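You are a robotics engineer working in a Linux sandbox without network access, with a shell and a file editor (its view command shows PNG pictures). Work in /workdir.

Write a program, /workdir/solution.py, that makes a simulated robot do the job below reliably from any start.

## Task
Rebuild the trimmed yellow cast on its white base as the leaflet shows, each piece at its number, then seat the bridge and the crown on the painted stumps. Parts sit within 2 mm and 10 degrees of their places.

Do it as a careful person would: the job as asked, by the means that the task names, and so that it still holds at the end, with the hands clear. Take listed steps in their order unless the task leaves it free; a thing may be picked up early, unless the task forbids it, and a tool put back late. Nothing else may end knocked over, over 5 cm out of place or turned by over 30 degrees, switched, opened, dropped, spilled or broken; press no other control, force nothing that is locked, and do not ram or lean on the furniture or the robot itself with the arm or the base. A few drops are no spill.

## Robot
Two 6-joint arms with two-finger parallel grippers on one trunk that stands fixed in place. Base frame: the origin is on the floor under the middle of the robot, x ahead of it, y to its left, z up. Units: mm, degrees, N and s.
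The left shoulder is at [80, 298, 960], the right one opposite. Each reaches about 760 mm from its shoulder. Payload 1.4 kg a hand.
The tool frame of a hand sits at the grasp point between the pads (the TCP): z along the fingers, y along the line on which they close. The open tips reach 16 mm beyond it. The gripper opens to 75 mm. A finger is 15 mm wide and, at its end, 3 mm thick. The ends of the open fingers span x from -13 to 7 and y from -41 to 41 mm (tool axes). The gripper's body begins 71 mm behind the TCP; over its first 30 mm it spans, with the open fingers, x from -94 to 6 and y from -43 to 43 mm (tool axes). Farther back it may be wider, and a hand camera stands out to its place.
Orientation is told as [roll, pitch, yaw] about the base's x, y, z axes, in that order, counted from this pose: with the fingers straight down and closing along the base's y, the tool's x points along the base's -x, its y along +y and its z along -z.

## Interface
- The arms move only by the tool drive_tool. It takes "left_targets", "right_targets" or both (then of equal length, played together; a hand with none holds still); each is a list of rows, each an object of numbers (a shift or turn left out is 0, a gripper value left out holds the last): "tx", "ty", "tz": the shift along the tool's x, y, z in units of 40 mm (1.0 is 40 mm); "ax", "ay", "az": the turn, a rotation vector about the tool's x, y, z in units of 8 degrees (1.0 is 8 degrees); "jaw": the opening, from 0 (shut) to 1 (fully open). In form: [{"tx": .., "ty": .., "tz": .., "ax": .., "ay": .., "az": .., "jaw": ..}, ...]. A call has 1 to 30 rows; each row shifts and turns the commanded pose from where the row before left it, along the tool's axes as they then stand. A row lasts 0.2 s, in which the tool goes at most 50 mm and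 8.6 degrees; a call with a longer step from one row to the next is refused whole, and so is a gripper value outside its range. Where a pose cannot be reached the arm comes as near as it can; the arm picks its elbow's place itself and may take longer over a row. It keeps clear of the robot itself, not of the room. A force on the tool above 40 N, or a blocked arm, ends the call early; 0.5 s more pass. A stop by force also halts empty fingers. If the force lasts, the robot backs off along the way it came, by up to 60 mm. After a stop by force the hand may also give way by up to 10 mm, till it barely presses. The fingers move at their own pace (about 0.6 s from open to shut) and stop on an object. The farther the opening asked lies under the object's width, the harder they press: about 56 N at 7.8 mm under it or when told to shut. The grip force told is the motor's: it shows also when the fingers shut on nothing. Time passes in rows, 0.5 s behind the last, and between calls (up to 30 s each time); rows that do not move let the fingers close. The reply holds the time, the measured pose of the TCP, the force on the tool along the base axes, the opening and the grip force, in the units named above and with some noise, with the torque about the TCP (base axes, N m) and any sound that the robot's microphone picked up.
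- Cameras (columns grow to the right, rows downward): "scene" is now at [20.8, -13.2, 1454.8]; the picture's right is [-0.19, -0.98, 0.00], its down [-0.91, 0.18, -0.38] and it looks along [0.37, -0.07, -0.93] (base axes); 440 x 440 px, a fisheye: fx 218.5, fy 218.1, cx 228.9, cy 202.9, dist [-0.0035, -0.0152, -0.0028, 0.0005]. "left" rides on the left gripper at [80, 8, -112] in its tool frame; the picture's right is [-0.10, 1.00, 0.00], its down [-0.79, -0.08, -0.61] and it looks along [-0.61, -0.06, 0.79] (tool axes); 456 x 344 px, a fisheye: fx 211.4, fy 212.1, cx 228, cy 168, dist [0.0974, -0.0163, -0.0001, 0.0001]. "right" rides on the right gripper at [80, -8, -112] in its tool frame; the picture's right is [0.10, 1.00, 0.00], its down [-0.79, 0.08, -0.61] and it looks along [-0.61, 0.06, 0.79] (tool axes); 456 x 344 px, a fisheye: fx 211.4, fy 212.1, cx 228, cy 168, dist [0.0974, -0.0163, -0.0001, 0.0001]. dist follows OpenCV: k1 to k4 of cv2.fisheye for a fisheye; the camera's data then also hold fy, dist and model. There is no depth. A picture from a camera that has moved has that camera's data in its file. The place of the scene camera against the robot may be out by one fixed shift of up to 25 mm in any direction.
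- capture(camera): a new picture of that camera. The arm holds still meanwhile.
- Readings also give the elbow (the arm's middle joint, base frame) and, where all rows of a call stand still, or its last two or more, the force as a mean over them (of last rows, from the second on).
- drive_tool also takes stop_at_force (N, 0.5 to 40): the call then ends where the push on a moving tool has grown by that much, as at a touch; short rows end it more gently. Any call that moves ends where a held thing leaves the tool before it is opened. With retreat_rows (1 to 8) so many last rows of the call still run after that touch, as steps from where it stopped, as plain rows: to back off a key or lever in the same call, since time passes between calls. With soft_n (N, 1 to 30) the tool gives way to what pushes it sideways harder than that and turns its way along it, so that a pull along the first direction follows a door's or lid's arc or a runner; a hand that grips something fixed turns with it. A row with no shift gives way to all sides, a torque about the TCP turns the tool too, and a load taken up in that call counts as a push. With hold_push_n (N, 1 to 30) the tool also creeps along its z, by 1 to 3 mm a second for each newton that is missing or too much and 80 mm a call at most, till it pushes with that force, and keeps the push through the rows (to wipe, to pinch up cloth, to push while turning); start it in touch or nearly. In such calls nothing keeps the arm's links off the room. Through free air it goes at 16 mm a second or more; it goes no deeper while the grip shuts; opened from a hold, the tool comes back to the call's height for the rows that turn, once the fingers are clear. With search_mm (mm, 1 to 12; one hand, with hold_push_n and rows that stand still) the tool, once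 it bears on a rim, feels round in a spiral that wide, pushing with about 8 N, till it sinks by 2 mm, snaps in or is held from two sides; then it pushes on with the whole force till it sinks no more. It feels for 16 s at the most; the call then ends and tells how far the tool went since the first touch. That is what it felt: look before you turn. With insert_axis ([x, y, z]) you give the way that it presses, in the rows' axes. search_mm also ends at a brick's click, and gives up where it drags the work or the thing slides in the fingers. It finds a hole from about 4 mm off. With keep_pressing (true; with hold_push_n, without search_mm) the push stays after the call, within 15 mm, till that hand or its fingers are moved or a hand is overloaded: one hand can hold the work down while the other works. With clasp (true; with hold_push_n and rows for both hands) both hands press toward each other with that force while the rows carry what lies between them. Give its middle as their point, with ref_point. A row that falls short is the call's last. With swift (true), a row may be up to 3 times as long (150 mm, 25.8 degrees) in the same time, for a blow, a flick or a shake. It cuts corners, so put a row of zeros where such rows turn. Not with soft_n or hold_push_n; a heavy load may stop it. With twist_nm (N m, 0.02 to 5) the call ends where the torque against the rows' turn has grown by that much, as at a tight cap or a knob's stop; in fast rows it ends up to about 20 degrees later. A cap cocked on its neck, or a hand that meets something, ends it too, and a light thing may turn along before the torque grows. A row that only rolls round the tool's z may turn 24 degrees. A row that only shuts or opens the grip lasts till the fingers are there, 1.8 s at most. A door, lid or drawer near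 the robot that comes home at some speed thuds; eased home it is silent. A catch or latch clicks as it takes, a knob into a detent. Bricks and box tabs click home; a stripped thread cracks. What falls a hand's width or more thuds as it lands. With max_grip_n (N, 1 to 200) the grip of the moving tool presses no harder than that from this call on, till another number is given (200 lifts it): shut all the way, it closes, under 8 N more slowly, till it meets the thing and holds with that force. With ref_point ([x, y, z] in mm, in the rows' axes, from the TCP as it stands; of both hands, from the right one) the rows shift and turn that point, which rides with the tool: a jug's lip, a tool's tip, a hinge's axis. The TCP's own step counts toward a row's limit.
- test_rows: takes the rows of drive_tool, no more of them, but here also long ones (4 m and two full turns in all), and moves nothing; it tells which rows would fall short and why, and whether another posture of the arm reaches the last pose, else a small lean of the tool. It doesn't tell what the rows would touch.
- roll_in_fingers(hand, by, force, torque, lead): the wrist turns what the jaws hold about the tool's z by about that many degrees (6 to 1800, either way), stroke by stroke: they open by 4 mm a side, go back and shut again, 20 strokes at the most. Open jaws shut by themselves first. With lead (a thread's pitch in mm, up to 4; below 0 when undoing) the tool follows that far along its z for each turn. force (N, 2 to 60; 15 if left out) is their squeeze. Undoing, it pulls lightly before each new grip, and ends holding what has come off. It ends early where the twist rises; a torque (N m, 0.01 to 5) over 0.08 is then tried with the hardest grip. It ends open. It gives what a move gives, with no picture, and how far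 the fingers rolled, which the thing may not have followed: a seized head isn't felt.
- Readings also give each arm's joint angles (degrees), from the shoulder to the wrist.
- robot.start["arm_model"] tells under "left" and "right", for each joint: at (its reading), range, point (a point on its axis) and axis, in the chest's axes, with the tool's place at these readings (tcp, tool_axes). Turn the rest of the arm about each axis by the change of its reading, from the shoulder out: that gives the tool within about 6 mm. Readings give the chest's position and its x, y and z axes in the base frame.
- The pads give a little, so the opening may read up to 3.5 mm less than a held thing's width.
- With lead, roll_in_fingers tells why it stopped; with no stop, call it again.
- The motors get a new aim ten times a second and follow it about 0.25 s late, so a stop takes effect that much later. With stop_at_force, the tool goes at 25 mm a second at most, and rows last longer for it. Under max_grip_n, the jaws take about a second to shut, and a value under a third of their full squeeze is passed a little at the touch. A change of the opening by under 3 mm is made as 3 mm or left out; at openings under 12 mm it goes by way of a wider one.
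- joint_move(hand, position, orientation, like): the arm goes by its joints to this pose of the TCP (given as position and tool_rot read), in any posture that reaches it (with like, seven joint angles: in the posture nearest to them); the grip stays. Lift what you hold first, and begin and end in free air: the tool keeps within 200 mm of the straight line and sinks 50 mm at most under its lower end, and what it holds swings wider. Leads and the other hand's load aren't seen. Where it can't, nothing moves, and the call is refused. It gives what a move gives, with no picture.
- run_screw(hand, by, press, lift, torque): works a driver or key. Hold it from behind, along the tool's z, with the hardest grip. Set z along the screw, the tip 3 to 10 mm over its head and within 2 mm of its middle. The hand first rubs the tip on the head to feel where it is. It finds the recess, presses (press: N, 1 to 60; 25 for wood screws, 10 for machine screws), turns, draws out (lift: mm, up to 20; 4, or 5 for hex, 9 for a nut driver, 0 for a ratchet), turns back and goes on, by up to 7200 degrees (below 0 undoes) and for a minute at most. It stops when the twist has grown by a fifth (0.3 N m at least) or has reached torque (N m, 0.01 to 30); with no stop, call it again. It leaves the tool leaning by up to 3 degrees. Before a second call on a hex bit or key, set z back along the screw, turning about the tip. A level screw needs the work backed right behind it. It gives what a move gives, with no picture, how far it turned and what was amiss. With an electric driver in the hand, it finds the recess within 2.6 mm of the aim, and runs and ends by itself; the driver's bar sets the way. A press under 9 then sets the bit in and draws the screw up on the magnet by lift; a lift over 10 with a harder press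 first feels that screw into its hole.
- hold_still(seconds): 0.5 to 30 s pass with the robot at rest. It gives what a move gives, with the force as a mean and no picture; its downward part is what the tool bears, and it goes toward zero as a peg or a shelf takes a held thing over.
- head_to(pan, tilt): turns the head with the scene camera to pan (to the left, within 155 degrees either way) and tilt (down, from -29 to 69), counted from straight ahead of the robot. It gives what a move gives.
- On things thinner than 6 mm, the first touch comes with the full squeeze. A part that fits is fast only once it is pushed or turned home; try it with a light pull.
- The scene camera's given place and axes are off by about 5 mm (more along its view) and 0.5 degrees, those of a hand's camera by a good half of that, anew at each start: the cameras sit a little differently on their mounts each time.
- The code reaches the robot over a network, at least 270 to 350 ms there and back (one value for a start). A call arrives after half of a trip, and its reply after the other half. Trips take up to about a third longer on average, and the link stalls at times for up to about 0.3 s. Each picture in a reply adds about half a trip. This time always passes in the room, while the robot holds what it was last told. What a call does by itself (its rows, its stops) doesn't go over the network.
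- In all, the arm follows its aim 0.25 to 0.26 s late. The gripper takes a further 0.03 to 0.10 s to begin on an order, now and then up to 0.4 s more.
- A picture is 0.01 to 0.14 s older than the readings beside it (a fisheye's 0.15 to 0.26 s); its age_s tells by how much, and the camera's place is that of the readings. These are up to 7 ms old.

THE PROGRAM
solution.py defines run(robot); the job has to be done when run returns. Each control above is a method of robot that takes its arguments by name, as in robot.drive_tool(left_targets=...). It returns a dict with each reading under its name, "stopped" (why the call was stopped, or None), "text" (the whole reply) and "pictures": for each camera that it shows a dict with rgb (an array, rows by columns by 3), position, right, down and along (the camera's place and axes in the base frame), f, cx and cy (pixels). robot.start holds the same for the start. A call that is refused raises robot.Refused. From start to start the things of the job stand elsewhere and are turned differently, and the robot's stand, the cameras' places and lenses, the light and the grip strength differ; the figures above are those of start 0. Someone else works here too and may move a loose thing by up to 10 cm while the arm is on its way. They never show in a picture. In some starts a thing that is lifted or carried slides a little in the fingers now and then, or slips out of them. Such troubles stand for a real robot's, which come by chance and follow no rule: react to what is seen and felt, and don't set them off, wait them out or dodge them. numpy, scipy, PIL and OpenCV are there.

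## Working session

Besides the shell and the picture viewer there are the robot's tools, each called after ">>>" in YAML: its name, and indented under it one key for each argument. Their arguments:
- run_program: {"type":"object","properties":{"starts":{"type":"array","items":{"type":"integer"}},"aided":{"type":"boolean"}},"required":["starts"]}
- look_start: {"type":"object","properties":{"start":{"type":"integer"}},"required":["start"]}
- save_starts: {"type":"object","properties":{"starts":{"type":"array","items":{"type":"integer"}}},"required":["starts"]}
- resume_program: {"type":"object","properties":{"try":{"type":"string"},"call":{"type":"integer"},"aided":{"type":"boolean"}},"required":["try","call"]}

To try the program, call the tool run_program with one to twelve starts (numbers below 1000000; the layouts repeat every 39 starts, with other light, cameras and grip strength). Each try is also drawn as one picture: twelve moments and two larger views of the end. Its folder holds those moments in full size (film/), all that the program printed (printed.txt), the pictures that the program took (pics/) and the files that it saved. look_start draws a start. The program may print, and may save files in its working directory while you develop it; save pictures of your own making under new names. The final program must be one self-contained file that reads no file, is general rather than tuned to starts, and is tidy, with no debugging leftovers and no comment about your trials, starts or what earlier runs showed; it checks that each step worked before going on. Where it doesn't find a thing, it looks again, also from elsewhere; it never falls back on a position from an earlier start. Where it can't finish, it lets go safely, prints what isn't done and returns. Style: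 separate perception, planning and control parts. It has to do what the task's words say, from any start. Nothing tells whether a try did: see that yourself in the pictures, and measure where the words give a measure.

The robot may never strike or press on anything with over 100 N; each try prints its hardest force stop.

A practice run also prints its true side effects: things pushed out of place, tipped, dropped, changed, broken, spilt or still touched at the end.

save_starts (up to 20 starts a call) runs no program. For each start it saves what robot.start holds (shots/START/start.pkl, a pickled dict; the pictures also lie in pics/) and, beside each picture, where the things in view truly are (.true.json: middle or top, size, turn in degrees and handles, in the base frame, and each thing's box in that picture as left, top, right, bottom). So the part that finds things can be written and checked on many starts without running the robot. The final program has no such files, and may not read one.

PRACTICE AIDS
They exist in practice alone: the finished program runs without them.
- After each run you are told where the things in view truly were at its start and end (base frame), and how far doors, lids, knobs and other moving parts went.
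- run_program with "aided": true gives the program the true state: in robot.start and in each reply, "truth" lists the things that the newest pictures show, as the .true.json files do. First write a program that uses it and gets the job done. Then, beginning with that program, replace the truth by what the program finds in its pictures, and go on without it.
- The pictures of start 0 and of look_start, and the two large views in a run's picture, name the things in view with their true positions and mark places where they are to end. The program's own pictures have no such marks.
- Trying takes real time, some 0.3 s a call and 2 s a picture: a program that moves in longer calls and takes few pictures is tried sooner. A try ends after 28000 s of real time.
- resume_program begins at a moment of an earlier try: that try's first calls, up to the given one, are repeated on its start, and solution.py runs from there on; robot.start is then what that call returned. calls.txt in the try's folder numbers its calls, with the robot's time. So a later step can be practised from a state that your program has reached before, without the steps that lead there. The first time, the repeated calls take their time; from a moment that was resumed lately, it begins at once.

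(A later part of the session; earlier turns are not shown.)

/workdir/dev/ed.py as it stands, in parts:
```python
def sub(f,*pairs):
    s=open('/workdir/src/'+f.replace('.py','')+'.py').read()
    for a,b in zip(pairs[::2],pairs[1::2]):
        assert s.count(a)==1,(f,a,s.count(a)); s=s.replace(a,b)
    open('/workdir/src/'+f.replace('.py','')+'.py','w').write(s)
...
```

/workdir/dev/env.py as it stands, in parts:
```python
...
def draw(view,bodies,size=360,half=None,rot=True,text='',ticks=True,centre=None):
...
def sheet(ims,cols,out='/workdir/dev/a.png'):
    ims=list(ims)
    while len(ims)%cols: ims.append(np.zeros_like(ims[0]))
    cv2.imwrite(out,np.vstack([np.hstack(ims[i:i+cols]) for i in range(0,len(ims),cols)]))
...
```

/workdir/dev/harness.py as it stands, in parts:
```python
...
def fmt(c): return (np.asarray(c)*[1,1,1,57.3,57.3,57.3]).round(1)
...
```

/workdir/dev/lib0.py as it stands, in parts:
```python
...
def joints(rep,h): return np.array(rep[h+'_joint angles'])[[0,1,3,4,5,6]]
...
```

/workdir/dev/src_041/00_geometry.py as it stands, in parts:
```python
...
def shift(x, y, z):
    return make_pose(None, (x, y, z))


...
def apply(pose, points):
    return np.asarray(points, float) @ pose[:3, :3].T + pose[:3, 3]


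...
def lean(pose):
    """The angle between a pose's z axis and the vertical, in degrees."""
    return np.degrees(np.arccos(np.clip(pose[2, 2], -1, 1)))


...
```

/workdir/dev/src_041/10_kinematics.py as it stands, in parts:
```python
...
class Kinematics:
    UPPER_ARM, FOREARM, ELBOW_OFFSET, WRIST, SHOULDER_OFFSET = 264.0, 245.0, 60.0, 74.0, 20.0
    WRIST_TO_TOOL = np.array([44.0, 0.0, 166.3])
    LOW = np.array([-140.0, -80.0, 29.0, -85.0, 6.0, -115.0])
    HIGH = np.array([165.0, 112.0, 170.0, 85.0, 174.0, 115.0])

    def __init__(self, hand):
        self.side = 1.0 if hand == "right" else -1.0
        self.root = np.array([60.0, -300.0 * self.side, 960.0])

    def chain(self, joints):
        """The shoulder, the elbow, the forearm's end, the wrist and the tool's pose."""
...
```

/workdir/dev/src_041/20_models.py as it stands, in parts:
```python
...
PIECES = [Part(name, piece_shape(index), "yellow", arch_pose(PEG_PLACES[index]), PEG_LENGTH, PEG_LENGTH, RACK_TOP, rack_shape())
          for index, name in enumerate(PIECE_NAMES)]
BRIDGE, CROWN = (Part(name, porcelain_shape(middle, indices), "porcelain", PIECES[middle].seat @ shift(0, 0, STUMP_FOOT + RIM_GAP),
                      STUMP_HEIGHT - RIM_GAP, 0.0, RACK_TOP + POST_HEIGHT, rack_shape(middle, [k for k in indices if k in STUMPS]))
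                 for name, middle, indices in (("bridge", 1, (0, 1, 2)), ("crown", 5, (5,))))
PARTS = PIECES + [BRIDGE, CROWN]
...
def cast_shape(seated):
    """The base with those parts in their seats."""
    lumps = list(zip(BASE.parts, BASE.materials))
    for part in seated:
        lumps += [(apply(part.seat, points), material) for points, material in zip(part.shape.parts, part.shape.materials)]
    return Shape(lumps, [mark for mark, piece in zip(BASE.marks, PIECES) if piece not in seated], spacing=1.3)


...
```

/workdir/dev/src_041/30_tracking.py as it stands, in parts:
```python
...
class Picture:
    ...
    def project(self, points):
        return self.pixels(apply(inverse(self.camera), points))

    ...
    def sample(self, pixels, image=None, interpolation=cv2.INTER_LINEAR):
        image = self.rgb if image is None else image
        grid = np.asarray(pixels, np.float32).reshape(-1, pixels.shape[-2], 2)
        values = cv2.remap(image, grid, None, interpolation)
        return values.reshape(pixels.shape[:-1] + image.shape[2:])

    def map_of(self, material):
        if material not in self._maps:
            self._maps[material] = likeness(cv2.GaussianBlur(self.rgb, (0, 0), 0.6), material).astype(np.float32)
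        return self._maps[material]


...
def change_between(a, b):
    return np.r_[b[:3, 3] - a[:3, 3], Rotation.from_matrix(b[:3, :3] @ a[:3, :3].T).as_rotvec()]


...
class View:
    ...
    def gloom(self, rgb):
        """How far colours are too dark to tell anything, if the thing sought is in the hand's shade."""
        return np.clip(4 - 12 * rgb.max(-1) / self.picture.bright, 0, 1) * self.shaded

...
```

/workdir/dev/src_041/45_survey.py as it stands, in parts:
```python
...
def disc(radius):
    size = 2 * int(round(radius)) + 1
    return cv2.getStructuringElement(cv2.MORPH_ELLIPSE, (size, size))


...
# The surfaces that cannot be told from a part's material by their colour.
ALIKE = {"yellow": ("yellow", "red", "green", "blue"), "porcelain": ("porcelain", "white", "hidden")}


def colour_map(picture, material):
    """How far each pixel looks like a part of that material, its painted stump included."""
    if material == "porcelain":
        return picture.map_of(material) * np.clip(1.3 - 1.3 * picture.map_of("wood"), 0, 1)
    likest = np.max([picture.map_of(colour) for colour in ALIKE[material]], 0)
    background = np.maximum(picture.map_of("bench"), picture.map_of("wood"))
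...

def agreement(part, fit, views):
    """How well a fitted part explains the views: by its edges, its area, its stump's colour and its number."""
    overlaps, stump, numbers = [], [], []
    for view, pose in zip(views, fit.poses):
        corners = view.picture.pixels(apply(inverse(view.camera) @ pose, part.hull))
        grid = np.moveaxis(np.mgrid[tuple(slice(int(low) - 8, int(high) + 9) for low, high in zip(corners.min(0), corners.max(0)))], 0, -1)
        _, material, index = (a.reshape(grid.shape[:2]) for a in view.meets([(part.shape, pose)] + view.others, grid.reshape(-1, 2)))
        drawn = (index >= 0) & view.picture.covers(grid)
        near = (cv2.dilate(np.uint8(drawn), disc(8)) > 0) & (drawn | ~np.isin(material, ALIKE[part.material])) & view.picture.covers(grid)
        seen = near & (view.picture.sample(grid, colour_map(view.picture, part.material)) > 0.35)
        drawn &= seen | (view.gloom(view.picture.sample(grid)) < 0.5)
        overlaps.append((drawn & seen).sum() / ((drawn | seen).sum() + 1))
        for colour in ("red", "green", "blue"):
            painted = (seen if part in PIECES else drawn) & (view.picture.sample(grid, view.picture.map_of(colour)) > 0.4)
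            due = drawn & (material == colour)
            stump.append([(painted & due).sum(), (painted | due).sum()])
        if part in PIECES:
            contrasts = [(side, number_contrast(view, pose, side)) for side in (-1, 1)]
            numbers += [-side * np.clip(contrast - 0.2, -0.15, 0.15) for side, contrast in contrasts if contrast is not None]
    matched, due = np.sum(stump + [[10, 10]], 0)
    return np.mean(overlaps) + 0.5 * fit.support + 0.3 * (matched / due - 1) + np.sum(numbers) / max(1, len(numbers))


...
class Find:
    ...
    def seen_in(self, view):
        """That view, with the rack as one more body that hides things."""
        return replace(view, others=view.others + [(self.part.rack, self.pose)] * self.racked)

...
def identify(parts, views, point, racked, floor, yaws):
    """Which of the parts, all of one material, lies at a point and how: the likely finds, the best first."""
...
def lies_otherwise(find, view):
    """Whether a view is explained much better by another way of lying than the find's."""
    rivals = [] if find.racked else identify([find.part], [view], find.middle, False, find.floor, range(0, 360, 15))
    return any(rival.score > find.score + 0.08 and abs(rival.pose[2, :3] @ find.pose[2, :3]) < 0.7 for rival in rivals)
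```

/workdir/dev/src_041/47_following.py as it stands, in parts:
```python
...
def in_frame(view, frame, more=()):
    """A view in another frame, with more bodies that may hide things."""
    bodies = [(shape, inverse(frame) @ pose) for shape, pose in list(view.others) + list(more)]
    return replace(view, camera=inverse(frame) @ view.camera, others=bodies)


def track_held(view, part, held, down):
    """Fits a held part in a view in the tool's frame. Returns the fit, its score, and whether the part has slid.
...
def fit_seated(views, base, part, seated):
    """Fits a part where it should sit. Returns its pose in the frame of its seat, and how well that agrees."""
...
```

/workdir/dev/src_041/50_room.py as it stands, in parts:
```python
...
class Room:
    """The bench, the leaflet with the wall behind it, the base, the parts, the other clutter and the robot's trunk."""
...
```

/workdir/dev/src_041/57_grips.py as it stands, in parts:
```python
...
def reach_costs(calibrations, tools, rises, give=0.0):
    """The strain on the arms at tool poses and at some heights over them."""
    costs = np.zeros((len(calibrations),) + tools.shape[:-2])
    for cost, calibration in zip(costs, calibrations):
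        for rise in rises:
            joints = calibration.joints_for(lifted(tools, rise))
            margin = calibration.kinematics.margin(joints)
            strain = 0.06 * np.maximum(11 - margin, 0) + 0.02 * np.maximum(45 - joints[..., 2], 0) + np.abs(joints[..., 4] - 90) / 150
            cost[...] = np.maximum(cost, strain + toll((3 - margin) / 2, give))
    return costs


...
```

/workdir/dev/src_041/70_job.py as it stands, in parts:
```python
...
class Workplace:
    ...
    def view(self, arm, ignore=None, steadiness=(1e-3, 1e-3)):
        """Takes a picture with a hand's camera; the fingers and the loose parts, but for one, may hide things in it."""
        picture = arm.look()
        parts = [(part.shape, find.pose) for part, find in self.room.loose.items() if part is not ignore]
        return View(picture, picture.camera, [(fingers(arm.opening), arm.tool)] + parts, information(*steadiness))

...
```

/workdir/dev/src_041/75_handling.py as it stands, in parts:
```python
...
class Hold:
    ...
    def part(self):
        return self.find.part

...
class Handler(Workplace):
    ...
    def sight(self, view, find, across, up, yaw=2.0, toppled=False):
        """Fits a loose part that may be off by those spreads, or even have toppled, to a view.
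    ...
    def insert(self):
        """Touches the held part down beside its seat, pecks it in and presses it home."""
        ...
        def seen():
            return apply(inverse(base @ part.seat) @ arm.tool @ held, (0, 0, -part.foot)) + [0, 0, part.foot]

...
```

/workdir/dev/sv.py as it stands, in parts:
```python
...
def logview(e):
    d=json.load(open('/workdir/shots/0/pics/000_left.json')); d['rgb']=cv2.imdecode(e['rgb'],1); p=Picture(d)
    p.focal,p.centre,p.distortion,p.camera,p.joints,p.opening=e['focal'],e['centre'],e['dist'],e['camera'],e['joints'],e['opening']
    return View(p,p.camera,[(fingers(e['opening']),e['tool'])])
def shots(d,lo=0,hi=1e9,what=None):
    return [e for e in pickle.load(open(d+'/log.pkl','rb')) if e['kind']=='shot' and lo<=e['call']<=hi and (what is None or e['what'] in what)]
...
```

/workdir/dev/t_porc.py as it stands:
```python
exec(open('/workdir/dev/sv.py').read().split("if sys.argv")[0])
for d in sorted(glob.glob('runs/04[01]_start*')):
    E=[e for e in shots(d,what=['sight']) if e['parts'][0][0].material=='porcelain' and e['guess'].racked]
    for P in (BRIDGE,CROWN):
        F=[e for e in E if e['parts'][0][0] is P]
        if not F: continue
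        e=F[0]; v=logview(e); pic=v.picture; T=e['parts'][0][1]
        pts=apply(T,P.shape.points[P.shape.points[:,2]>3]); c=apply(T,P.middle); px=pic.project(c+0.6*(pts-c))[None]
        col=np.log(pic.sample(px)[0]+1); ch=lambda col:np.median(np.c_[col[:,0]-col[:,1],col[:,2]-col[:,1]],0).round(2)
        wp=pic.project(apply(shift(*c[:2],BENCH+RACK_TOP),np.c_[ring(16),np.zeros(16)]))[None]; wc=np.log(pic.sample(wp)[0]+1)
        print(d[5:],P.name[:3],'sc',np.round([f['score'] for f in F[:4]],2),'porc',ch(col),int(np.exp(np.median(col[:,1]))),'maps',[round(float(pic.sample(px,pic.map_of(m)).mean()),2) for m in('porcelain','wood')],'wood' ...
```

```bash
cd /workdir && cat dev/t_all.py dev/t_rests.py | cut -c1-260; cat dev/ed.py; python - <<'E'
exec(open("dev/env.py").read())
for p in PARTS:
    print(p.name,[(round(lean(r)),r[2,:3].round(2).tolist()) for r in p.rests])
E
```

```text
exec(open('/workdir/dev/env.py').read())
def room_of(s):
    th=things(s); r=Room(); r.leaflet_doubt=8; rng=np.random.default_rng(s)
    for f in sorted(glob.glob('/workdir/runs/*_start%d/pics/*.true.json'%s))[:60]:
        for t in json.load(open(f))['things']: th.setdefault(t['name'],t)
    b=th['white cast base']; r.base=shift(*b['centre'][:2],794)@turn('z',b['yaw'])
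    t=th.get('cast leaflet'); r.leaflet=shift(*t['centre'][:2],BENCH)@turn('z',t['yaw'])@shift(0,-96,0) if t else shift(900,0,BENCH)@turn('z',-90)
    H=np.zeros(GRID.shape[:2],np.float32)
    for n,t in th.items():
        part=[p for p in PARTS if n.endswith(p.name)]
        if part:
            p=part[0]; racked=t['foot_top_z'][0]>743
            rest=p.rests[1+rng.integers(2)] if t['tilt']>45 else shift(0,0,p.racked-p.foot)@p.upright if racked else p.upright
            r.loose[p]=Find(p,shift(*t['centre'][:2],BENCH)@turn('z',t['yaw'])@rest,racked,BENCH+RACK_TOP*racked)
        elif 'base' not in n and 'leaflet' not in n:
            loc=apply(inverse(shift(*t['centre'][:2],BENCH)@turn('z',t['yaw'])),GRID)
            H[(np.abs(loc[...,:2])<np.array(t['size'][:2])/2+2).all(-1)]=RACK_TOP if 'rack' in n else t['foot_top_z'][1]-740
    r.heights,r.wide_heights=cv2.dilate(H,disc(1)),cv2.dilate(H,disc(5))
    r.open_bench=(H==0)&(r.from_base(GRID)>5)&(r.from_leaflet(GRID+[0,0,10])>5)&(GRID[...,0]>270)&(np.abs(GRID[...,1])<350)
    return r
cals=[Calibration(h) for h in('left','right')]
if sys.argv[0].endswith('t_all.py'):
  t=time.time(); print([len(grips_of(p).costs) for p in PARTS],round(time.time()-t))
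  for s in eval(sys.argv[1]):
    room=room_of(s); row='%d'%s
    for p in PARTS:
        row+=' '+p.name[:3]+':'
        if p in room.loose:
          f=room.loose[p]
          try:
            for it in range(4):
                pl=Planner(p,room,cals); i,g=pl.first_grip(f); T=f.pose@g.poses; del room.loose[p]
                d=pl.destination(i,inverse(g.poses),g.widths,T[:3,3])
                if d is None:
                    tool=room.base@p.seat@g.poses; gap=room.clearance(lifted(tool,.55*p.entry),g.widths-1,p)[1]
                    row+='%d/%.1f/%.0f'%(np.degrees(np.arcsin(g.poses[2,0])),g.costs,min(gap,9)); break
                row+='S' if lean(d)<10 else 'L'; f=room.loose[p]=Find(p,d)
          except Trouble as e: row+='NOGRIP'; room.loose.pop(p,None)
        room.seated.append(p)
    print(row,flush=True)
exec(open("dev/t_all.py").read())
room=room_of(16); room.loose={}
for p in [PARTS[k] for k in eval(sys.argv[1])]:
    room.seated=PARTS[:PARTS.index(p)]
    pl=Planner(p,room,cals); pl.add_stages(p.rests,np.array([450,-200,740])); on,val=pl.values(); row=p.name[:5]+' %d'%len(pl.grips.costs)
    for r in p.rests:
        f=Find(p,shift(440,-190,BENCH)@turn('z',10)@r); c=[(pl.start_costs(pl.grips,replace(f,pose=shift(440,-190,BENCH)@turn('z',y)@r),BENCH)+val).min() for y in (10,100)]
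        row+=' |%s %.1f'%(''.join('%+d'%round(v*10) for v in r[2,:3]),min(c))
    print(row,flush=True)
def sub(f,*pairs):
    s=open('/workdir/src/'+f.replace('.py','')+'.py').read()
    for a,b in zip(pairs[::2],pairs[1::2]):
        assert s.count(a)==1,(f,a,s.count(a)); s=s.replace(a,b)
    open('/workdir/src/'+f.replace('.py','')+'.py','w').write(s)
def cut(f,a,b,new):
    s=open('/workdir/src/'+f.replace('.py','')+'.py').read(); i=s.index(a); j=s.index(b,i) if b else len(s)
    open('/workdir/src/'+f.replace('.py','')+'.py','w').write(s[:i]+new+s[j:])
red die [(0, [0.0, 0.0, 1.0]), (90, [-1.0, -0.05, 0.0]), (90, [1.0, -0.05, 0.0]), (90, [-0.0, 1.0, 0.0]), (90, [0.0, -1.0, 0.0]), (180, [-0.0, 0.0, -1.0]), (122, [0.0, -0.85, -0.53]), (121, [0.0, 0.86, -0.51])]
gap piece [(0, [0.0, 0.0, 1.0]), (90, [-1.0, -0.08, 0.0]), (90, [1.0, -0.07, 0.0]), (90, [-0.0, 1.0, -0.0]), (90, [0.0, -1.0, -0.0]), (180, [-0.0, 0.0, -1.0]), (150, [-0.0, 0.5, -0.86]), (150, [0.0, -0.5, -0.86])]
blue die [(0, [0.0, 0.0, 1.0]), (90, [-1.0, -0.08, 0.0]), (90, [1.0, -0.07, 0.0]), (90, [-0.0, 1.0, -0.0]), (90, [0.0, -1.0, 0.0]), (125, [0.0, -0.82, -0.57]), (180, [-0.0, 0.0, -1.0]), (123, [0.0, 0.84, -0.55])]
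short front piece [(0, [0.0, 0.0, 1.0]), (90, [0.9, -0.44, 0.0]), (90, [-0.81, -0.58, 0.0]), (112, [0.01, -0.92, -0.38]), (175, [0.06, 0.06, -1.0]), (119, [-0.06, 0.87, -0.49]), (90, [0.14, 0.99, 0.0]), (90, [0.02, -1.0, 0.0]), (48, [0.67, -0.32, 0.67])]
long front piece [(0, [0.0, 0.0, 1.0]), (114, [-0.02, -0.91, -0.41]), (172, [-0.06, -0.13, -0.99]), (90, [-0.9, -0.43, 0.0]), (113, [0.01, 0.92, -0.39]), (38, [-0.56, -0.26, 0.78]), (90, [0.01, 1.0, -0.0]), (90, [-0.04, -1.0, 0.0])]
green die [(0, [0.0, 0.0, 1.0]), (90, [1.0, -0.08, 0.0]), (90, [-1.0, -0.07, 0.0]), (90, [0.0, 1.0, -0.0]), (90, [-0.0, -1.0, 0.0]), (180, [-0.0, 0.0, -1.0]), (122, [0.0, -0.84, -0.54]), (120, [0.0, 0.86, -0.51])]
molar piece [(0, [0.0, 0.0, 1.0]), (90, [-1.0, -0.03, 0.0]), (90, [1.0, -0.06, -0.0]), (105, [0.0, -0.97, -0.26]), (180, [-0.0, 0.0, -1.0]), (104, [0.0, 0.97, -0.23])]
bridge [(0, [0.0, 0.0, 1.0]), (179, [0.01, 0.0, -1.0]), (56, [-0.06, 0.82, 0.56]), (112, [-0.04, -0.92, -0.38]), (117, [0.08, 0.89, -0.45]), (93, [-0.04, -1.0, -0.05]), (93, [0.09, 0.99, -0.05]), (87, [0.99, -0.14, 0.06]), (76, [-0.95, -0.16, 0.25])]
crown [(0, [0.0, 0.0, 1.0]), (180, [-0.0, 0.0, -1.0]), (106, [-0.96, 0.0, -0.27]), (106, [0.96, 0.0, -0.27]), (112, [0.0, 0.93, -0.37]), (112, [0.0, -0.93, -0.37]), (65, [0.0, 0.9, 0.43]), (65, [0.0, -0.9, 0.43]), (111, [-0.43, 0.83, -0.36]), (111, [0.43, 0.83, -0.36])]
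```

```bash
cd /workdir && timeout 500 python dev/t_porc.py 2>&1 | cut -c1-200 | head -50
```

```text
040_start16 bri sc [0.5] porc [-0.01 -0.06] 64 maps [0.83, 0.02] wood [ 0.15 -0.22] 50 [0.47, 0.68]
040_start7 bri sc [0.76 0.83 0.87 0.98] porc [ 0.01 -0.07] 73 maps [0.95, 0.03] wood [ 0.16 -0.21] 64 [0.36, 0.64]
040_start7 cro sc [0.81 0.91 0.92 0.88] porc [ 0.04 -0.11] 62 maps [1.0, 0.06] wood [ 0.2  -0.27] 54 [0.13, 1.0]
041_start1 bri sc [0.64 0.99 0.99 1.03] porc [-0.   -0.07] 71 maps [0.9, 0.02] wood [ 0.14 -0.21] 49 [0.45, 0.69]
041_start1 cro sc [1.15 1.11 0.97 1.03] porc [ 0.03 -0.1 ] 70 maps [0.99, 0.04] wood [ 0.18 -0.23] 66 [0.25, 0.93]
041_start11 bri sc [0.55 0.87 1.05 1.09] porc [-0.01 -0.07] 71 maps [0.84, 0.07] wood [ 0.11 -0.17] 54 [0.57, 0.3]
041_start11 cro sc [0.46 0.63 0.52 0.94] porc [ 0.03 -0.06] 167 maps [0.99, 0.03] wood [ 0.13 -0.13] 109 [0.72, 0.26]
041_start12 bri sc [1.19 1.15 1.2  1.2 ] porc [ 0.04 -0.12] 80 maps [0.99, 0.05] wood [ 0.21 -0.29] 55 [0.09, 0.98]
041_start12 cro sc [0.82 0.9  0.97 0.97] porc [ 0.04 -0.1 ] 83 maps [0.99, 0.06] wood [ 0.18 -0.26] 52 [0.19, 0.95]
041_start13 bri sc [0.77 0.85 0.86 0.83] porc [-0.04 -0.06] 46 maps [0.67, 0.01] wood [ 0.13 -0.23] 39 [0.51, 0.49]
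041_start13 cro sc [0.76 0.85 0.83 0.86] porc [ 0.03 -0.09] 78 maps [0.99, 0.04] wood [ 0.18 -0.26] 44 [0.2, 0.93]
041_start15 bri sc [1.   1.06 1.01 1.07] porc [-0.01 -0.09] 56 maps [0.85, 0.02] wood [ 0.17 -0.29] 36 [0.18, 0.86]
041_start15 cro sc [1.05 0.94 1.06 1.08] porc [ 0.03 -0.11] 88 maps [1.0, 0.05] wood [ 0.19 -0.27] 77 [0.14, 0.99]
041_start19 bri sc [0.56 0.57 0.58 1.05] porc [-0.01 -0.05] 92 maps [0.85, 0.02] wood [ 0.14 -0.17] 57 [0.67, 0.43]
041_start19 cro sc [0.76 1.05 0.73 0.82] porc [ 0.05 -0.1 ] 119 maps [1.0, 0.06] wood [ 0.19 -0.19] 85 [0.25, 0.88]
041_start3 bri sc [0.87 0.88 0.84 0.85] porc [ 0.01 -0.09] 51 maps [0.96, 0.03] wood [ 0.15 -0.2 ] 41 [0.48, 0.62]
041_start3 cro sc [1.05 0.91 0.72 0.78] porc [ 0.02 -0.1 ] 72 maps [1.0, 0.04] wood [ 0.19 -0.25] 67 [0.15, 0.99]
041_start9 bri sc [0.84 0.91 1.04 0.88] porc [-0.01 -0.06] 72 maps [0.82, 0.02] wood [ 0.16 -0.24] 43 [0.34, 0.79]
041_start9 cro sc [1.06 1.07 1.   1.13] porc [ 0.05 -0.1 ] 101 maps [1.0, 0.05] wood [ 0.2  -0.23] 79 [0.17, 0.99]
```

```bash
cd /workdir && cat dev/sv.py | cut -c1-330 | head -30; grep -n "def shot" dev/harness.py | cut -c1-600
```

```text
exec(open('/workdir/dev/env.py').read())
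def logview(e):
    d=json.load(open('/workdir/shots/0/pics/000_left.json')); d['rgb']=cv2.imdecode(e['rgb'],1); p=Picture(d)
    p.focal,p.centre,p.distortion,p.camera,p.joints,p.opening=e['focal'],e['centre'],e['dist'],e['camera'],e['joints'],e['opening']
    return View(p,p.camera,[(fingers(e['opening']),e['tool'])])
def shots(d,lo=0,hi=1e9,what=None):
    return [e for e in pickle.load(open(d+'/log.pkl','rb')) if e['kind']=='shot' and lo<=e['call']<=hi and (what is None or e['what'] in what)]
def tile(e,size=300,half=50):
    v=logview(e); bodies=[(p.shape,T) for p,T in e['parts']]
    if e.get('cast') is not None: bodies.append((cast_shape(tuple(e['seated'])),e['cast']))
    c=v.picture.project(apply(e['parts'][0][1],e['parts'][0][0].middle)) if e['parts'] else None
    own=v.others; ims=None
    v.others=own+bodies[1:]+bodies[:1]
    return draw(v,bodies+own,size,half if c is not None else None,text='%d %s %s'%(e['call'],e['what'],' '.join('%.2f'%e[k] for k in('score','support') if k in e)),ticks=False,centre=c)
if sys.argv[0].endswith('sv.py'):
    d=glob.glob('/workdir/runs/%s*'%sys.argv[1])[0]; a=sys.argv[2:]
    E=shots(d,float(a[0]) if a else 0,float(a[1]) if len(a)>1 else 1e9,a[2].split(',') if len(a)>2 and a[2]!='-' else None)
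    n=int(a[3]) if len(a)>3 else 15
    E=[E[k] for k in np.unique(np.linspace(0,len(E)-1,n).round().astype(int))]
    sheet([tile(e,half=float(a[4]) if len(a)>4 else 50) for e in E],min(5,len(E)))
32:def shot(arm,view,what,parts,**k):
```

```bash
cd /workdir && cat > dev/t_porc2.py <<'E'
exec(open('/workdir/dev/sv.py').read().split("if sys.argv")[0])
old=colour_map
def new(picture, material):
    if material!='porcelain': return old(picture,material)
    rgb = np.maximum(cv2.GaussianBlur(picture.rgb, (0, 0), 0.6), 0) + 4
    warmth = np.log(rgb[..., 0] / rgb[..., 2])
    woody = np.float32((warmth > LO) & (warmth < 0.6) & (rgb[..., 0] > rgb[..., 1]) & (rgb[...,1]>25))
    level = (cv2.blur(woody * warmth, (41, 41)) + 0.08 * 0.45) / (cv2.blur(woody, (41, 41)) + 0.08)
    return picture.map_of(material) * np.clip(0.35 + ((level + A) / 2 - warmth) / 0.1, 0, 1)
from types import SimpleNamespace as NS
rows=[];ims=[]
for d in sorted(glob.glob('runs/04[01]_start*')):
    E=[e for e in shots(d,what=['sight']) if e['parts'][0][0].material=='porcelain']
    for P in (BRIDGE,CROWN):
        F=[e for e in E if e['parts'][0][0] is P][:4]
        for n,e in enumerate(F):
            v=logview(e); v.shaded=True; T=e['parts'][0][1]; v=replace(e['guess'],pose=T).seen_in(v); r=[]
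            for cm,LO,A in ((old,0,0),(new,0.2,0.1),(new,0.2,0.14),(new,0.17,0.14),(new,0.2,0.18)):
                colour_map=cm
                r.append(agreement(P,NS(poses=[T],support=e['support']),[v]))
            rows.append(r)
            if n==0 and r[0]<0.8:
                c=v.picture.project(apply(T,P.middle)); LO,A=0.2,0.14; g=np.stack(np.meshgrid(np.arange(-40,40,.5)+c[0],np.arange(-40,40,.5)+c[1]),-1)
                ims+=[np.uint8(np.clip(v.picture.sample(g)*2,0,255))[...,::-1]]+[np.uint8(255*np.dstack([v.picture.sample(g,f(v.picture,'porcelain'))]*3)) for f in (old,new)]
                print(d[5:],P.name,np.round(r,2))
rows=np.array(rows); print(rows.mean(0),np.percentile(rows,10,axis=0),rows.min(0),(rows-rows[:,:1]).min(0))
sheet(ims,6)
E
timeout 550 python dev/t_porc2.py 2>&1 | cut -c1-200 | tail -20
```

```text
040_start16 bridge [0.61 0.85 0.83 0.84 0.8 ]
041_start1 bridge [0.66 0.96 0.93 0.93 0.89]
041_start11 bridge [0.55 0.57 0.57 0.57 0.58]
041_start11 crown [0.46 0.7  0.67 0.67 0.63]
041_start13 bridge [0.75 1.09 1.05 1.05 1.03]
041_start13 crown [0.74 0.9  0.89 0.89 0.86]
041_start19 bridge [0.58 0.92 0.89 0.89 0.83]
[0.91 1.04 1.03 1.03 1.01] [0.62 0.81 0.84 0.84 0.81] [0.46 0.56 0.57 0.57 0.58] [ 0.   -0.27 -0.14 -0.15 -0.06]
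```

View /workdir/dev/a.png

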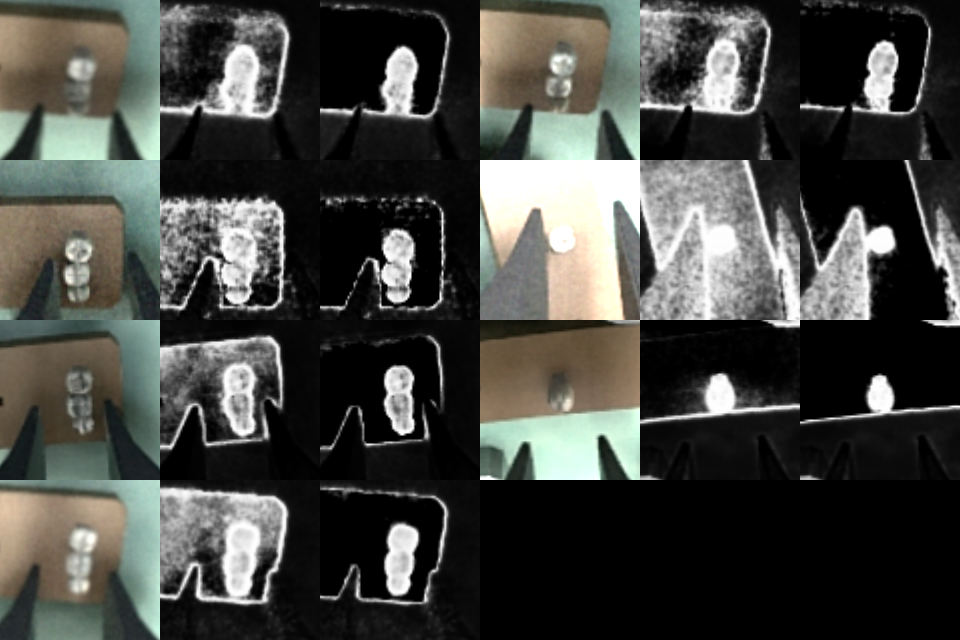

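```bash
cd /workdir && python - <<'E'
import sys; sys.path.insert(0,'dev')
from ed import *
sub('45_survey',
'''"porcelain": ("porcelain", "white", "hidden")}


def colour_map(picture, material):
    """How far each pixel looks like a part of that material, its painted stump included."""
    if material == "porcelain":
        return picture.map_of(material) * np.clip(1.3 - 1.3 * picture.map_of("wood"), 0, 1)
''',
'''"porcelain": ("porcelain", "white", "hidden", "black")}


def paler_than_wood(picture):
    """How far each pixel is less warm than the wood around it, which some lights leave nearly as pale as porcelain."""
    rgb = np.maximum(cv2.GaussianBlur(picture.rgb, (0, 0), 0.6), 0) + 4
    warmth = np.log(rgb[..., 0] / rgb[..., 2])
    woody = np.float32((warmth > 0.2) & (warmth < 0.6) & (rgb[..., 0] > rgb[..., 1]) & (rgb[..., 1] > 25))
    wood = (cv2.blur(woody * warmth, (41, 41)) + 0.036) / (cv2.blur(woody, (41, 41)) + 0.08)
    return np.clip(1.1 + 5 * wood - 10 * warmth, 0, 1)


@functools.lru_cache(maxsize=16)
def colour_map(picture, material):
    """How far each pixel looks like a part of that material, its painted stump included."""
    if material == "porcelain":
        return cv2.morphologyEx(picture.map_of(material) * paler_than_wood(picture), cv2.MORPH_OPEN, disc(1))
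''',
'''    rivals = [] if find.racked else identify(''','''    rivals = [] if find.racked or find.part not in PIECES else identify(''')
sub('10_kinematics','LOW = np.array([-140.0, -80.0, 29.0,','LOW = np.array([-140.0, -80.0, 31.0,')
sub('57_grips','0.02 * np.maximum(45 - joints[..., 2], 0)','0.12 * np.maximum(44 - joints[..., 2], 0)')
E
cat > dev/t_porc3.py <<'E'
exec(open('/workdir/dev/sv.py').read().split("if sys.argv")[0])
from types import SimpleNamespace as NS
out=[]
for d in sorted(glob.glob('runs/04[01]_start*')):
    L=shots(d,what=['sight','held','check'])
    for P in (BRIDGE,CROWN):
        row=d[5:]+' '+P.name[:3]
        for e in [e for e in L if e['what']=='sight' and e['parts'][0][0] is P][:3]:
            v=logview(e); v.shaded=True; h=Handler.__new__(Handler); h.room=Room(); h.room.base=shift(0,0,0); h.active=None
            try: seen,pose=h.sight(v,e['guess'],*((5,2.5,5.0) if e['first'] else (2.5,2.0))); row+=' %.2f>%.2f(%.1f)'%(e['score'],seen.score,np.linalg.norm((pose-e['parts'][0][1])[:3,3]))
            except Trouble: row+=' %.2f>LOST'%e['score']
        for e in [e for e in L if e['what']=='check' and e['parts'][0][0] is P][:2]:
            v=logview(e); o,s=fit_seated([v],e['cast'],P,e['seated']); row+=' C%.2f>%.2f z%.1f'%(e['score'],s,o[2,3])
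        H=[e for e in L if e['what']=='held' and e['parts'][0][0] is P]; r=[]
        for e in H[::3]:
            v=logview(e); v.shaded=True
            loc=in_frame(v,e['tool'],[] if e['cast'] is None else [(cast_shape(tuple(e['seated'])),e['cast'])])
            fit,s,slid=track_held(loc,P,e['held'],-e['tool'][2,:3]); r.append((e['score'],s,slid))
        if r: row+=' H'+str(np.mean(r,0).round(2))
        if len(row)>18: print(row,flush=True)
E
timeout 550 python dev/t_porc3.py 2>&1 | cut -c1-200 | tail -30
```

```text
040_start16 bri 0.50>LOST
040_start7 bri 0.76>1.18(0.1) 0.83>1.16(0.1) 0.87>1.19(1.0) C1.01>1.00 z1.6 C1.02>1.24 z-0.3 H[0.76 1.01 0.  ]
040_start7 cro 0.81>0.88(1.2) 0.91>1.00(1.4) 0.92>0.96(0.4) C1.22>1.11 z0.4 H[0.71 0.73 0.  ]
041_start1 bri 0.64>0.94(2.5) 0.99>1.17(0.2) 0.99>1.10(2.7) C1.26>1.25 z0.2 H[0.95 1.22 0.  ]
041_start1 cro 1.15>1.24(0.1) 1.11>1.15(0.1) 0.97>1.01(2.1) C1.21>1.21 z1.0 H[0.92 1.25 0.5 ]
041_start11 bri 0.55>1.01(16.8) 0.87>1.22(0.2) 1.05>1.24(0.1) C1.21>1.21 z-0.1 H[0.82 0.94 0.  ]
041_start11 cro 0.46>0.87(3.1) 0.63>1.07(0.3) 0.52>0.96(9.1)
041_start12 bri 1.19>1.24(0.1) 1.15>1.26(0.2) 1.20>1.21(1.6) C0.88>0.86 z-0.1 C0.91>0.90 z-0.2 H[0.87 1.12 0.  ]
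041_start12 cro 0.82>0.95(0.4) 0.90>0.99(0.4) 0.97>1.05(0.2) C1.24>1.19 z2.0 C1.33>1.26 z1.0 H[0.72 0.79 0.  ]
041_start13 bri 0.77>1.06(7.0) 0.85>1.14(0.2) 0.86>1.05(6.5) C1.16>1.14 z-0.1 H[0.89 1.23 0.  ]
041_start13 cro 0.76>0.94(0.3) 0.85>0.99(0.0) 0.83>0.95(0.2) C1.29>1.25 z0.5 H[0.91 0.96 0.  ]
041_start15 bri 1.00>1.13(1.5) 1.06>1.17(0.1) 1.01>1.06(3.3) C1.14>1.13 z0.0 H[0.99 1.27 0.  ]
041_start15 cro 1.05>1.16(0.1) 0.94>0.93(0.3) 1.06>0.93(0.0) C1.21>1.19 z0.6 H[0.71 1.14 0.25]
041_start19 bri 0.56>0.84(1.0) 0.57>0.90(0.1) 0.58>LOST C1.17>1.17 z-0.5 H[0.86 1.13 0.  ]
041_start19 cro 0.76>0.89(0.1) 1.05>1.14(0.1) 0.73>1.06(3.6) C1.26>1.27 z1.3 C1.15>1.10 z-0.4 H[0.59 1.07 0.  ]
041_start3 bri 0.87>1.08(0.1) 0.88>1.15(0.1) 0.84>0.96(1.7) C1.26>1.24 z0.1 H[1.   1.17 0.  ]
041_start3 cro 1.05>1.12(0.7) 0.91>0.92(1.3) 0.72>0.84(0.2) C1.30>1.20 z0.6 H[0.71 1.   0.  ]
041_start9 bri 0.84>1.06(0.6) 0.91>1.10(0.1) 1.04>1.17(2.7) C1.21>1.22 z0.4 H[1.07 1.21 0.  ]
041_start9 cro 1.06>1.09(0.2) 1.07>1.14(1.0) 1.00>1.01(0.3) H[0.97 1.06 0.07]
```

```bash
cd /workdir && cat > dev/t_porc4.py <<'E'
exec(open('/workdir/dev/sv.py').read().split("if sys.argv")[0])
ims=[]
def shot(arm,view,what,parts,**k):
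    print(what,round(k['score'],2),round(k['support'],2),fmt(k['d'])); ims.append(draw(replace(view,others=view.others+[(parts[0][0].shape,parts[0][1])]),[(parts[0][0].shape,parts[0][1])],240,34,ticks=False))
for d,n in (('runs/040_start16',0),('runs/041_start19',2)):
    e=[e for e in shots(d,what=['sight']) if e['parts'][0][0] is BRIDGE][n]
    v=logview(e); v.shaded=True; h=Handler.__new__(Handler); h.room=Room(); h.room.base=shift(0,0,0); h.active=None
    try: h.sight(v,e['guess'],*((5,2.5,5.0) if e['first'] else (2.5,2.0)))
    except Trouble: pass
for d in ('runs/041_start1','runs/041_start15','runs/041_start9'):
    for e in [e for e in shots(d,what=['held']) if e['parts'][0][0] is CROWN]:
        v=logview(e); v.shaded=True
        loc=in_frame(v,e['tool'],[] if e['cast'] is None else [(cast_shape(tuple(e['seated'])),e['cast'])])
        fit,s,slid=track_held(loc,CROWN,e['held'],-e['tool'][2,:3])
        if slid:
            print(d,e['call'],'old',round(e['score'],2),fmt(e['d']),'new',round(s,2),fmt(change_between(e['held'],fit.pose)))
            if len(ims)<10:
              for T in (e['parts'][0][1],e['tool']@fit.pose): ims.append(draw(replace(v,others=v.others+[(CROWN.shape,T)]),[(CROWN.shape,T)],240,24,ticks=False,centre=v.picture.project(e['parts'][0][1][:3,3])))
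sheet(ims,4)
E
timeout 550 python dev/t_porc4.py 2>&1 | cut -c1-200 | tail -30
```

```text
sight 0.82 0.29 [-2.6  1.8  4.3 -0.2 -0.1  1.7]
sight 0.96 0.29 [-0.7  1.1  0.3  0.1  0.   1.2]
runs/041_start1 899 old 1.15 [ 1.5  0.3  2.1 -0.1 -0.   0.5] new 1.22 [ 1.5  0.3  2.1 -0.1 -0.   0.6]
runs/041_start1 940 old 0.64 [-0.1  0.2  0.1 -0.1  0.1  1. ] new 1.16 [-1.2  0.7 -4.3  0.5 -0.1 -1.9]
runs/041_start1 942 old 0.66 [ 0.3  0.1  0.1 -0.  -0.   0.2] new 1.19 [-2.1  0.7 -3.5  0.1  0.1  0. ]
runs/041_start1 944 old 0.53 [ 0.4  0.3  0.2 -0.1  0.   0.5] new 1.08 [-2.5  0.3 -5.7 -0.1  0.   0.6]
runs/041_start1 946 old 0.63 [ 0.   0.3 -0.1  0.   0.   0.3] new 1.21 [-2.   0.2 -3.9  0.3  0.  -1.5]
runs/041_start15 1051 old 0.65 [ 0.1  0.5  0.   0.2 -0.  -0.1] new 1.23 [ 0.7 -0.8 -6.5 -0.4  0.1  1.1]
runs/041_start9 708 old 0.59 [-0.   0.1  0.1 -0.   0.2 -0.5] new 0.88 [-1.9  0.7 -1.3 -0.1  0.   0.4]
runs/041_start9 806 old 1.03 [-0.3  0.9  5.2 -0.1  0.   3. ] new 1.27 [-0.3  0.9  5.2 -0.1  0.   3. ]
```

View /workdir/dev/a.png

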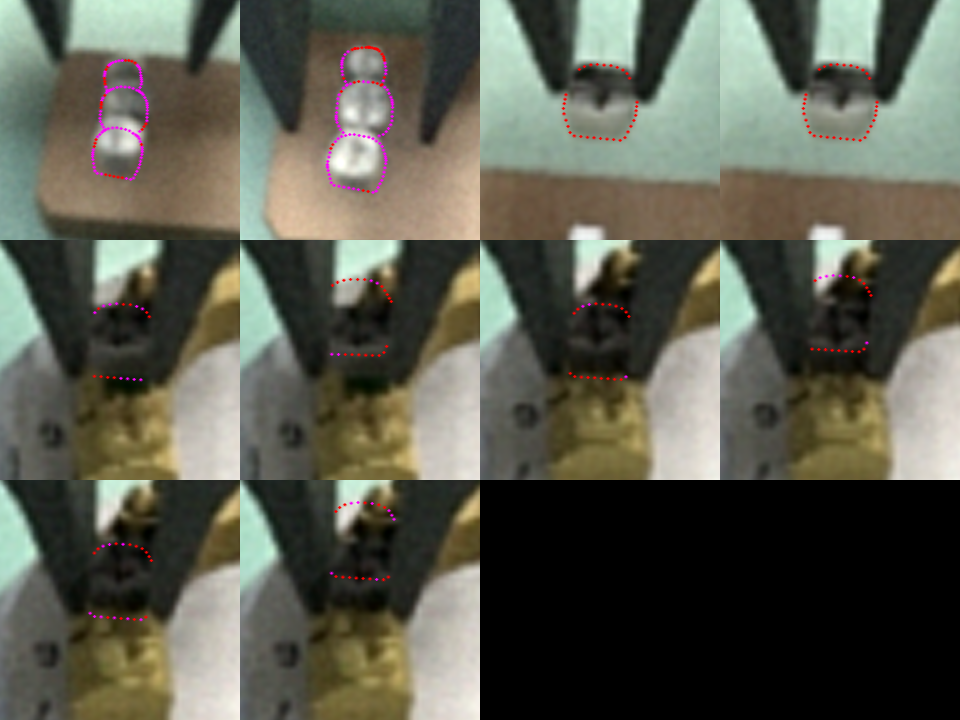

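```bash
cd /workdir && cat > dev/t_porc5.py <<'E'
exec(open('/workdir/dev/sv.py').read().split("if sys.argv")[0])
src=open('src/45_survey.py').read(); src=src[src.index('def agreement'):src.index('SURE = ')]
V={}
V['noblack']=src.replace('ALIKE[part.material]','ALIKE[part.material][:3 if part not in PIECES else 4]')
V['neutral']=src.replace('''        drawn &= seen | (view.gloom(view.picture.sample(grid)) < 0.5)
        overlaps.append((drawn & seen).sum() / ((drawn | seen).sum() + 1))''','''        dim = drawn & ~seen & (view.gloom(view.picture.sample(grid)) > 0.5)
        drawn &= ~dim
        k=0.5*(part not in PIECES)
        overlaps.append(((drawn & seen).sum() + 0.6*k*dim.sum()) / ((drawn | seen).sum() + k*dim.sum() + 1))''')
V['black']=src
D=[]
for d in sorted(glob.glob('runs/04[01]_start*')):
    for e in [e for e in shots(d,what=['held']) if e['parts'][0][0] not in PIECES]:
        D.append((d,e))
print(len(D))
for name in sys.argv[1:]:
    exec(V[name]); out=[]
    for d,e in D:
        P=e['parts'][0][0]; v=logview(e); v.shaded=True
        loc=in_frame(v,e['tool'],[] if e['cast'] is None else [(cast_shape(tuple(e['seated'])),e['cast'])])
        fit,s,slid=track_held(loc,P,e['held'],-e['tool'][2,:3])
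        was=np.linalg.norm(e['d'][:3])>1.2
        if slid or was: out.append('%s:%d%s%s%s'%(d[6:8]+d[14:],e['call'],P.name[0],'W'*int(was),'N'*int(slid)))
    print(name,' '.join(out),flush=True)
E
(timeout 570 python dev/t_porc5.py noblack > dev/o1.txt 2>&1 &) ; timeout 570 python dev/t_porc5.py neutral 2>&1 | cut -c1-900 | tail; sleep 5; cut -c1-900 dev/o1.txt
```

```text
248
neutral 407:601bW 411:841bW 411:899cWN 411:929cW 411:940cN 411:942cN 411:944cN 411:946cN 4112:851cN 4119:593cW 413:573cW 419:806cWN 419:895cW
248
noblack 407:601bW 411:841bW 411:899cWN 411:929cW 411:940cN 411:942cN 411:944cN 411:946cN 4112:851cN 4113:604cN 4119:593cW 413:573cW 419:806cWN 419:895cW
```

```bash
cd /workdir && grep -A12 "CK 8" runs/041_start1/say.txt | cut -c1-260; python - <<'E'
exec(open('/workdir/dev/sv.py').read().split("if sys.argv")[0])
ims=[]
for d,lo,hi in (('runs/041_start1',925,950),('runs/041_start12',849,853)):
  for e in shots(d,lo,hi,what=['held']):
    v=logview(e); v.picture.rgb=255*np.clip(v.picture.rgb/160,0,1)**0.7
    T=e['parts'][0][1]; im=draw(v,[],190,24,ticks=False,centre=v.picture.project(T[:3,3]),text=str(e['call'])) if 0 else None
    c=v.picture.project(apply(T,CROWN.middle)); g=np.stack(np.meshgrid(c[0]-np.arange(-24,24,.25),c[1]-np.arange(-24,24,.25)),-1)
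    im=np.uint8(np.clip(v.picture.sample(g,interpolation=cv2.INTER_CUBIC),0,255))[...,::-1].copy(); cv2.putText(im,str(e['call']),(3,13),0,.45,(0,255,255)); ims.append(im)
sheet(ims[:15],5)
E
```

```text
865 CK 8
881
896 pick crown right tilt -15 off -3.2 tries 1 [0.1 -0.2 -0.] w 10.3 8.9 sc 0.85 sank [0.7 0.1 2.4]
899 slid [1.5 0.3 2.1 -0.1 -0. 0.5]
906 put 0 1 [1.7 0.1 -1.2 -0.1 -0. -0.1] 0.6
926 pick crown right tilt -15 off 0.5 tries 1 [-0.1 -0.5 0.8] w 10.3 8.9 sc 1.24 sank [0.9 0.2 0.4]
946 in  [-1. -2.3 9.7] [1.6 -0.7 7.6] [1.1 -0.1 2.7] P[1.1 -0.2 2.2] P[1. -0.2 2.4] aim [1.9 0.1 7.3] h 1.3 [1.1 -1.7 -0.5]
953 check [1. 1.4 -0.1 0.4] 1.21
953 CK 9
961 cpu 260 t 2264.1
```

View /workdir/dev/a.png

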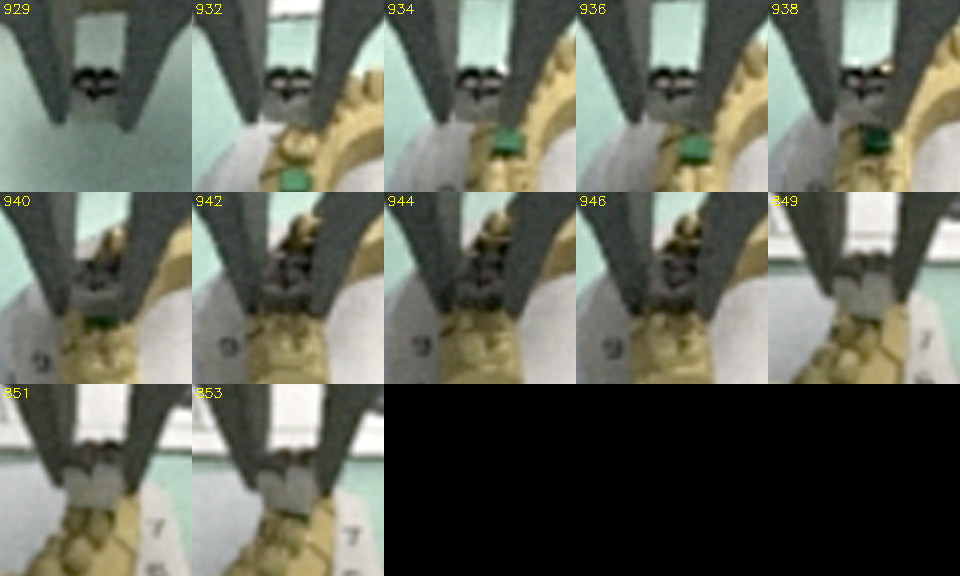

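```bash
cd /workdir && python - <<'E' | cut -c1-200
exec(open('/workdir/dev/sv.py').read().split("if sys.argv")[0])
def note(**k): print('   steady %.2f %.2f'%k['steady'][:2],fmt(k['steady'][2])[:3],'|',' '.join('%.2f/%.2f'%(s,sup)+str(fmt(d)[[0,2]]) for s,_,sup,d in k['free']))
for d,calls in (('runs/041_start1',(899,940,942,944,946)),('runs/041_start12',(851,)),('runs/041_start13',(604,)),('runs/041_start9',(708,806)),('runs/041_start15',(1051,))):
  for e in shots(d,what=['held']):
    if e['call'] in calls and e['parts'][0][0] is CROWN:
        v=logview(e); v.shaded=True; print(d,e['call'],e['cast'] is not None,end='')
        loc=in_frame(v,e['tool'],[] if e['cast'] is None else [(cast_shape(tuple(e['seated'])),e['cast'])])
        track_held(loc,CROWN,e['held'],-e['tool'][2,:3])
E
cat runs/0*/say.txt | grep -B1 slid | grep -c "pick crown\|pick bridge"; cat runs/0*/say.txt | grep -c "pick crown\|pick bridge";  cat runs/0*/say.txt | grep -c slid
```

```text
runs/041_start1 899 False   steady 0.46 0.93 [ 0.5 -0.2  0.4] | 1.22/0.85[1.4 2.2] 1.22/0.85[1.5 2.1] 1.22/0.85[1.5 2.1]
runs/041_start1 940 True   steady 0.38 1.01 [-0.1  0.1  0.1] | 1.16/0.73[-1.2 -4.3] 1.06/0.65[2.2 4.4] 1.11/0.64[-1.3 -4.4] 1.07/0.67[2.1 4.5]
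runs/041_start1 942 True   steady 0.63 0.94 [0.3 0.2 0.2] | 1.19/0.75[-2.1 -3.5] 1.19/0.70[-1.8 -4. ]
runs/041_start1 944 True   steady 0.59 0.37 [0.4 0.3 0.2] | 0.93/0.64[-1.4 -4. ] 1.08/0.58[-2.5 -5.7]
runs/041_start1 946 True   steady 0.64 0.97 [ 0.1  0.3 -0. ] | 1.21/0.68[-2.  -3.9] 1.20/0.64[-1.6 -4.8]
runs/041_start12 851 True   steady 0.47 0.78 [0.3 0.  0.1] | 0.95/0.76[1.3 2.9] 0.94/0.73[1.3 2.8]
runs/041_start13 604 True   steady 0.67 1.06 [ 0.1 -0.   0.2] | 1.19/0.82[-0.6 -2.7] 0.98/0.63[0.4 2.6] 0.86/0.77[-1.9 -4.9]
runs/041_start9 708 False   steady 0.47 0.75 [-0.   0.2  0.1] | 0.88/0.44[-1.9 -1.3]
runs/041_start9 806 False   steady 0.55 0.97 [0.4 0.1 0.2] | 1.27/0.85[-0.3  5.2] 1.26/0.82[-0.2  5.1] 1.27/0.81[-0.5  5.5]
runs/041_start15 1051 True   steady 0.67 1.08 [0.1 0.5 0. ] | 1.23/0.69[ 0.7 -6.5] 1.19/0.58[-0.  -5.1]
8
45
26
```

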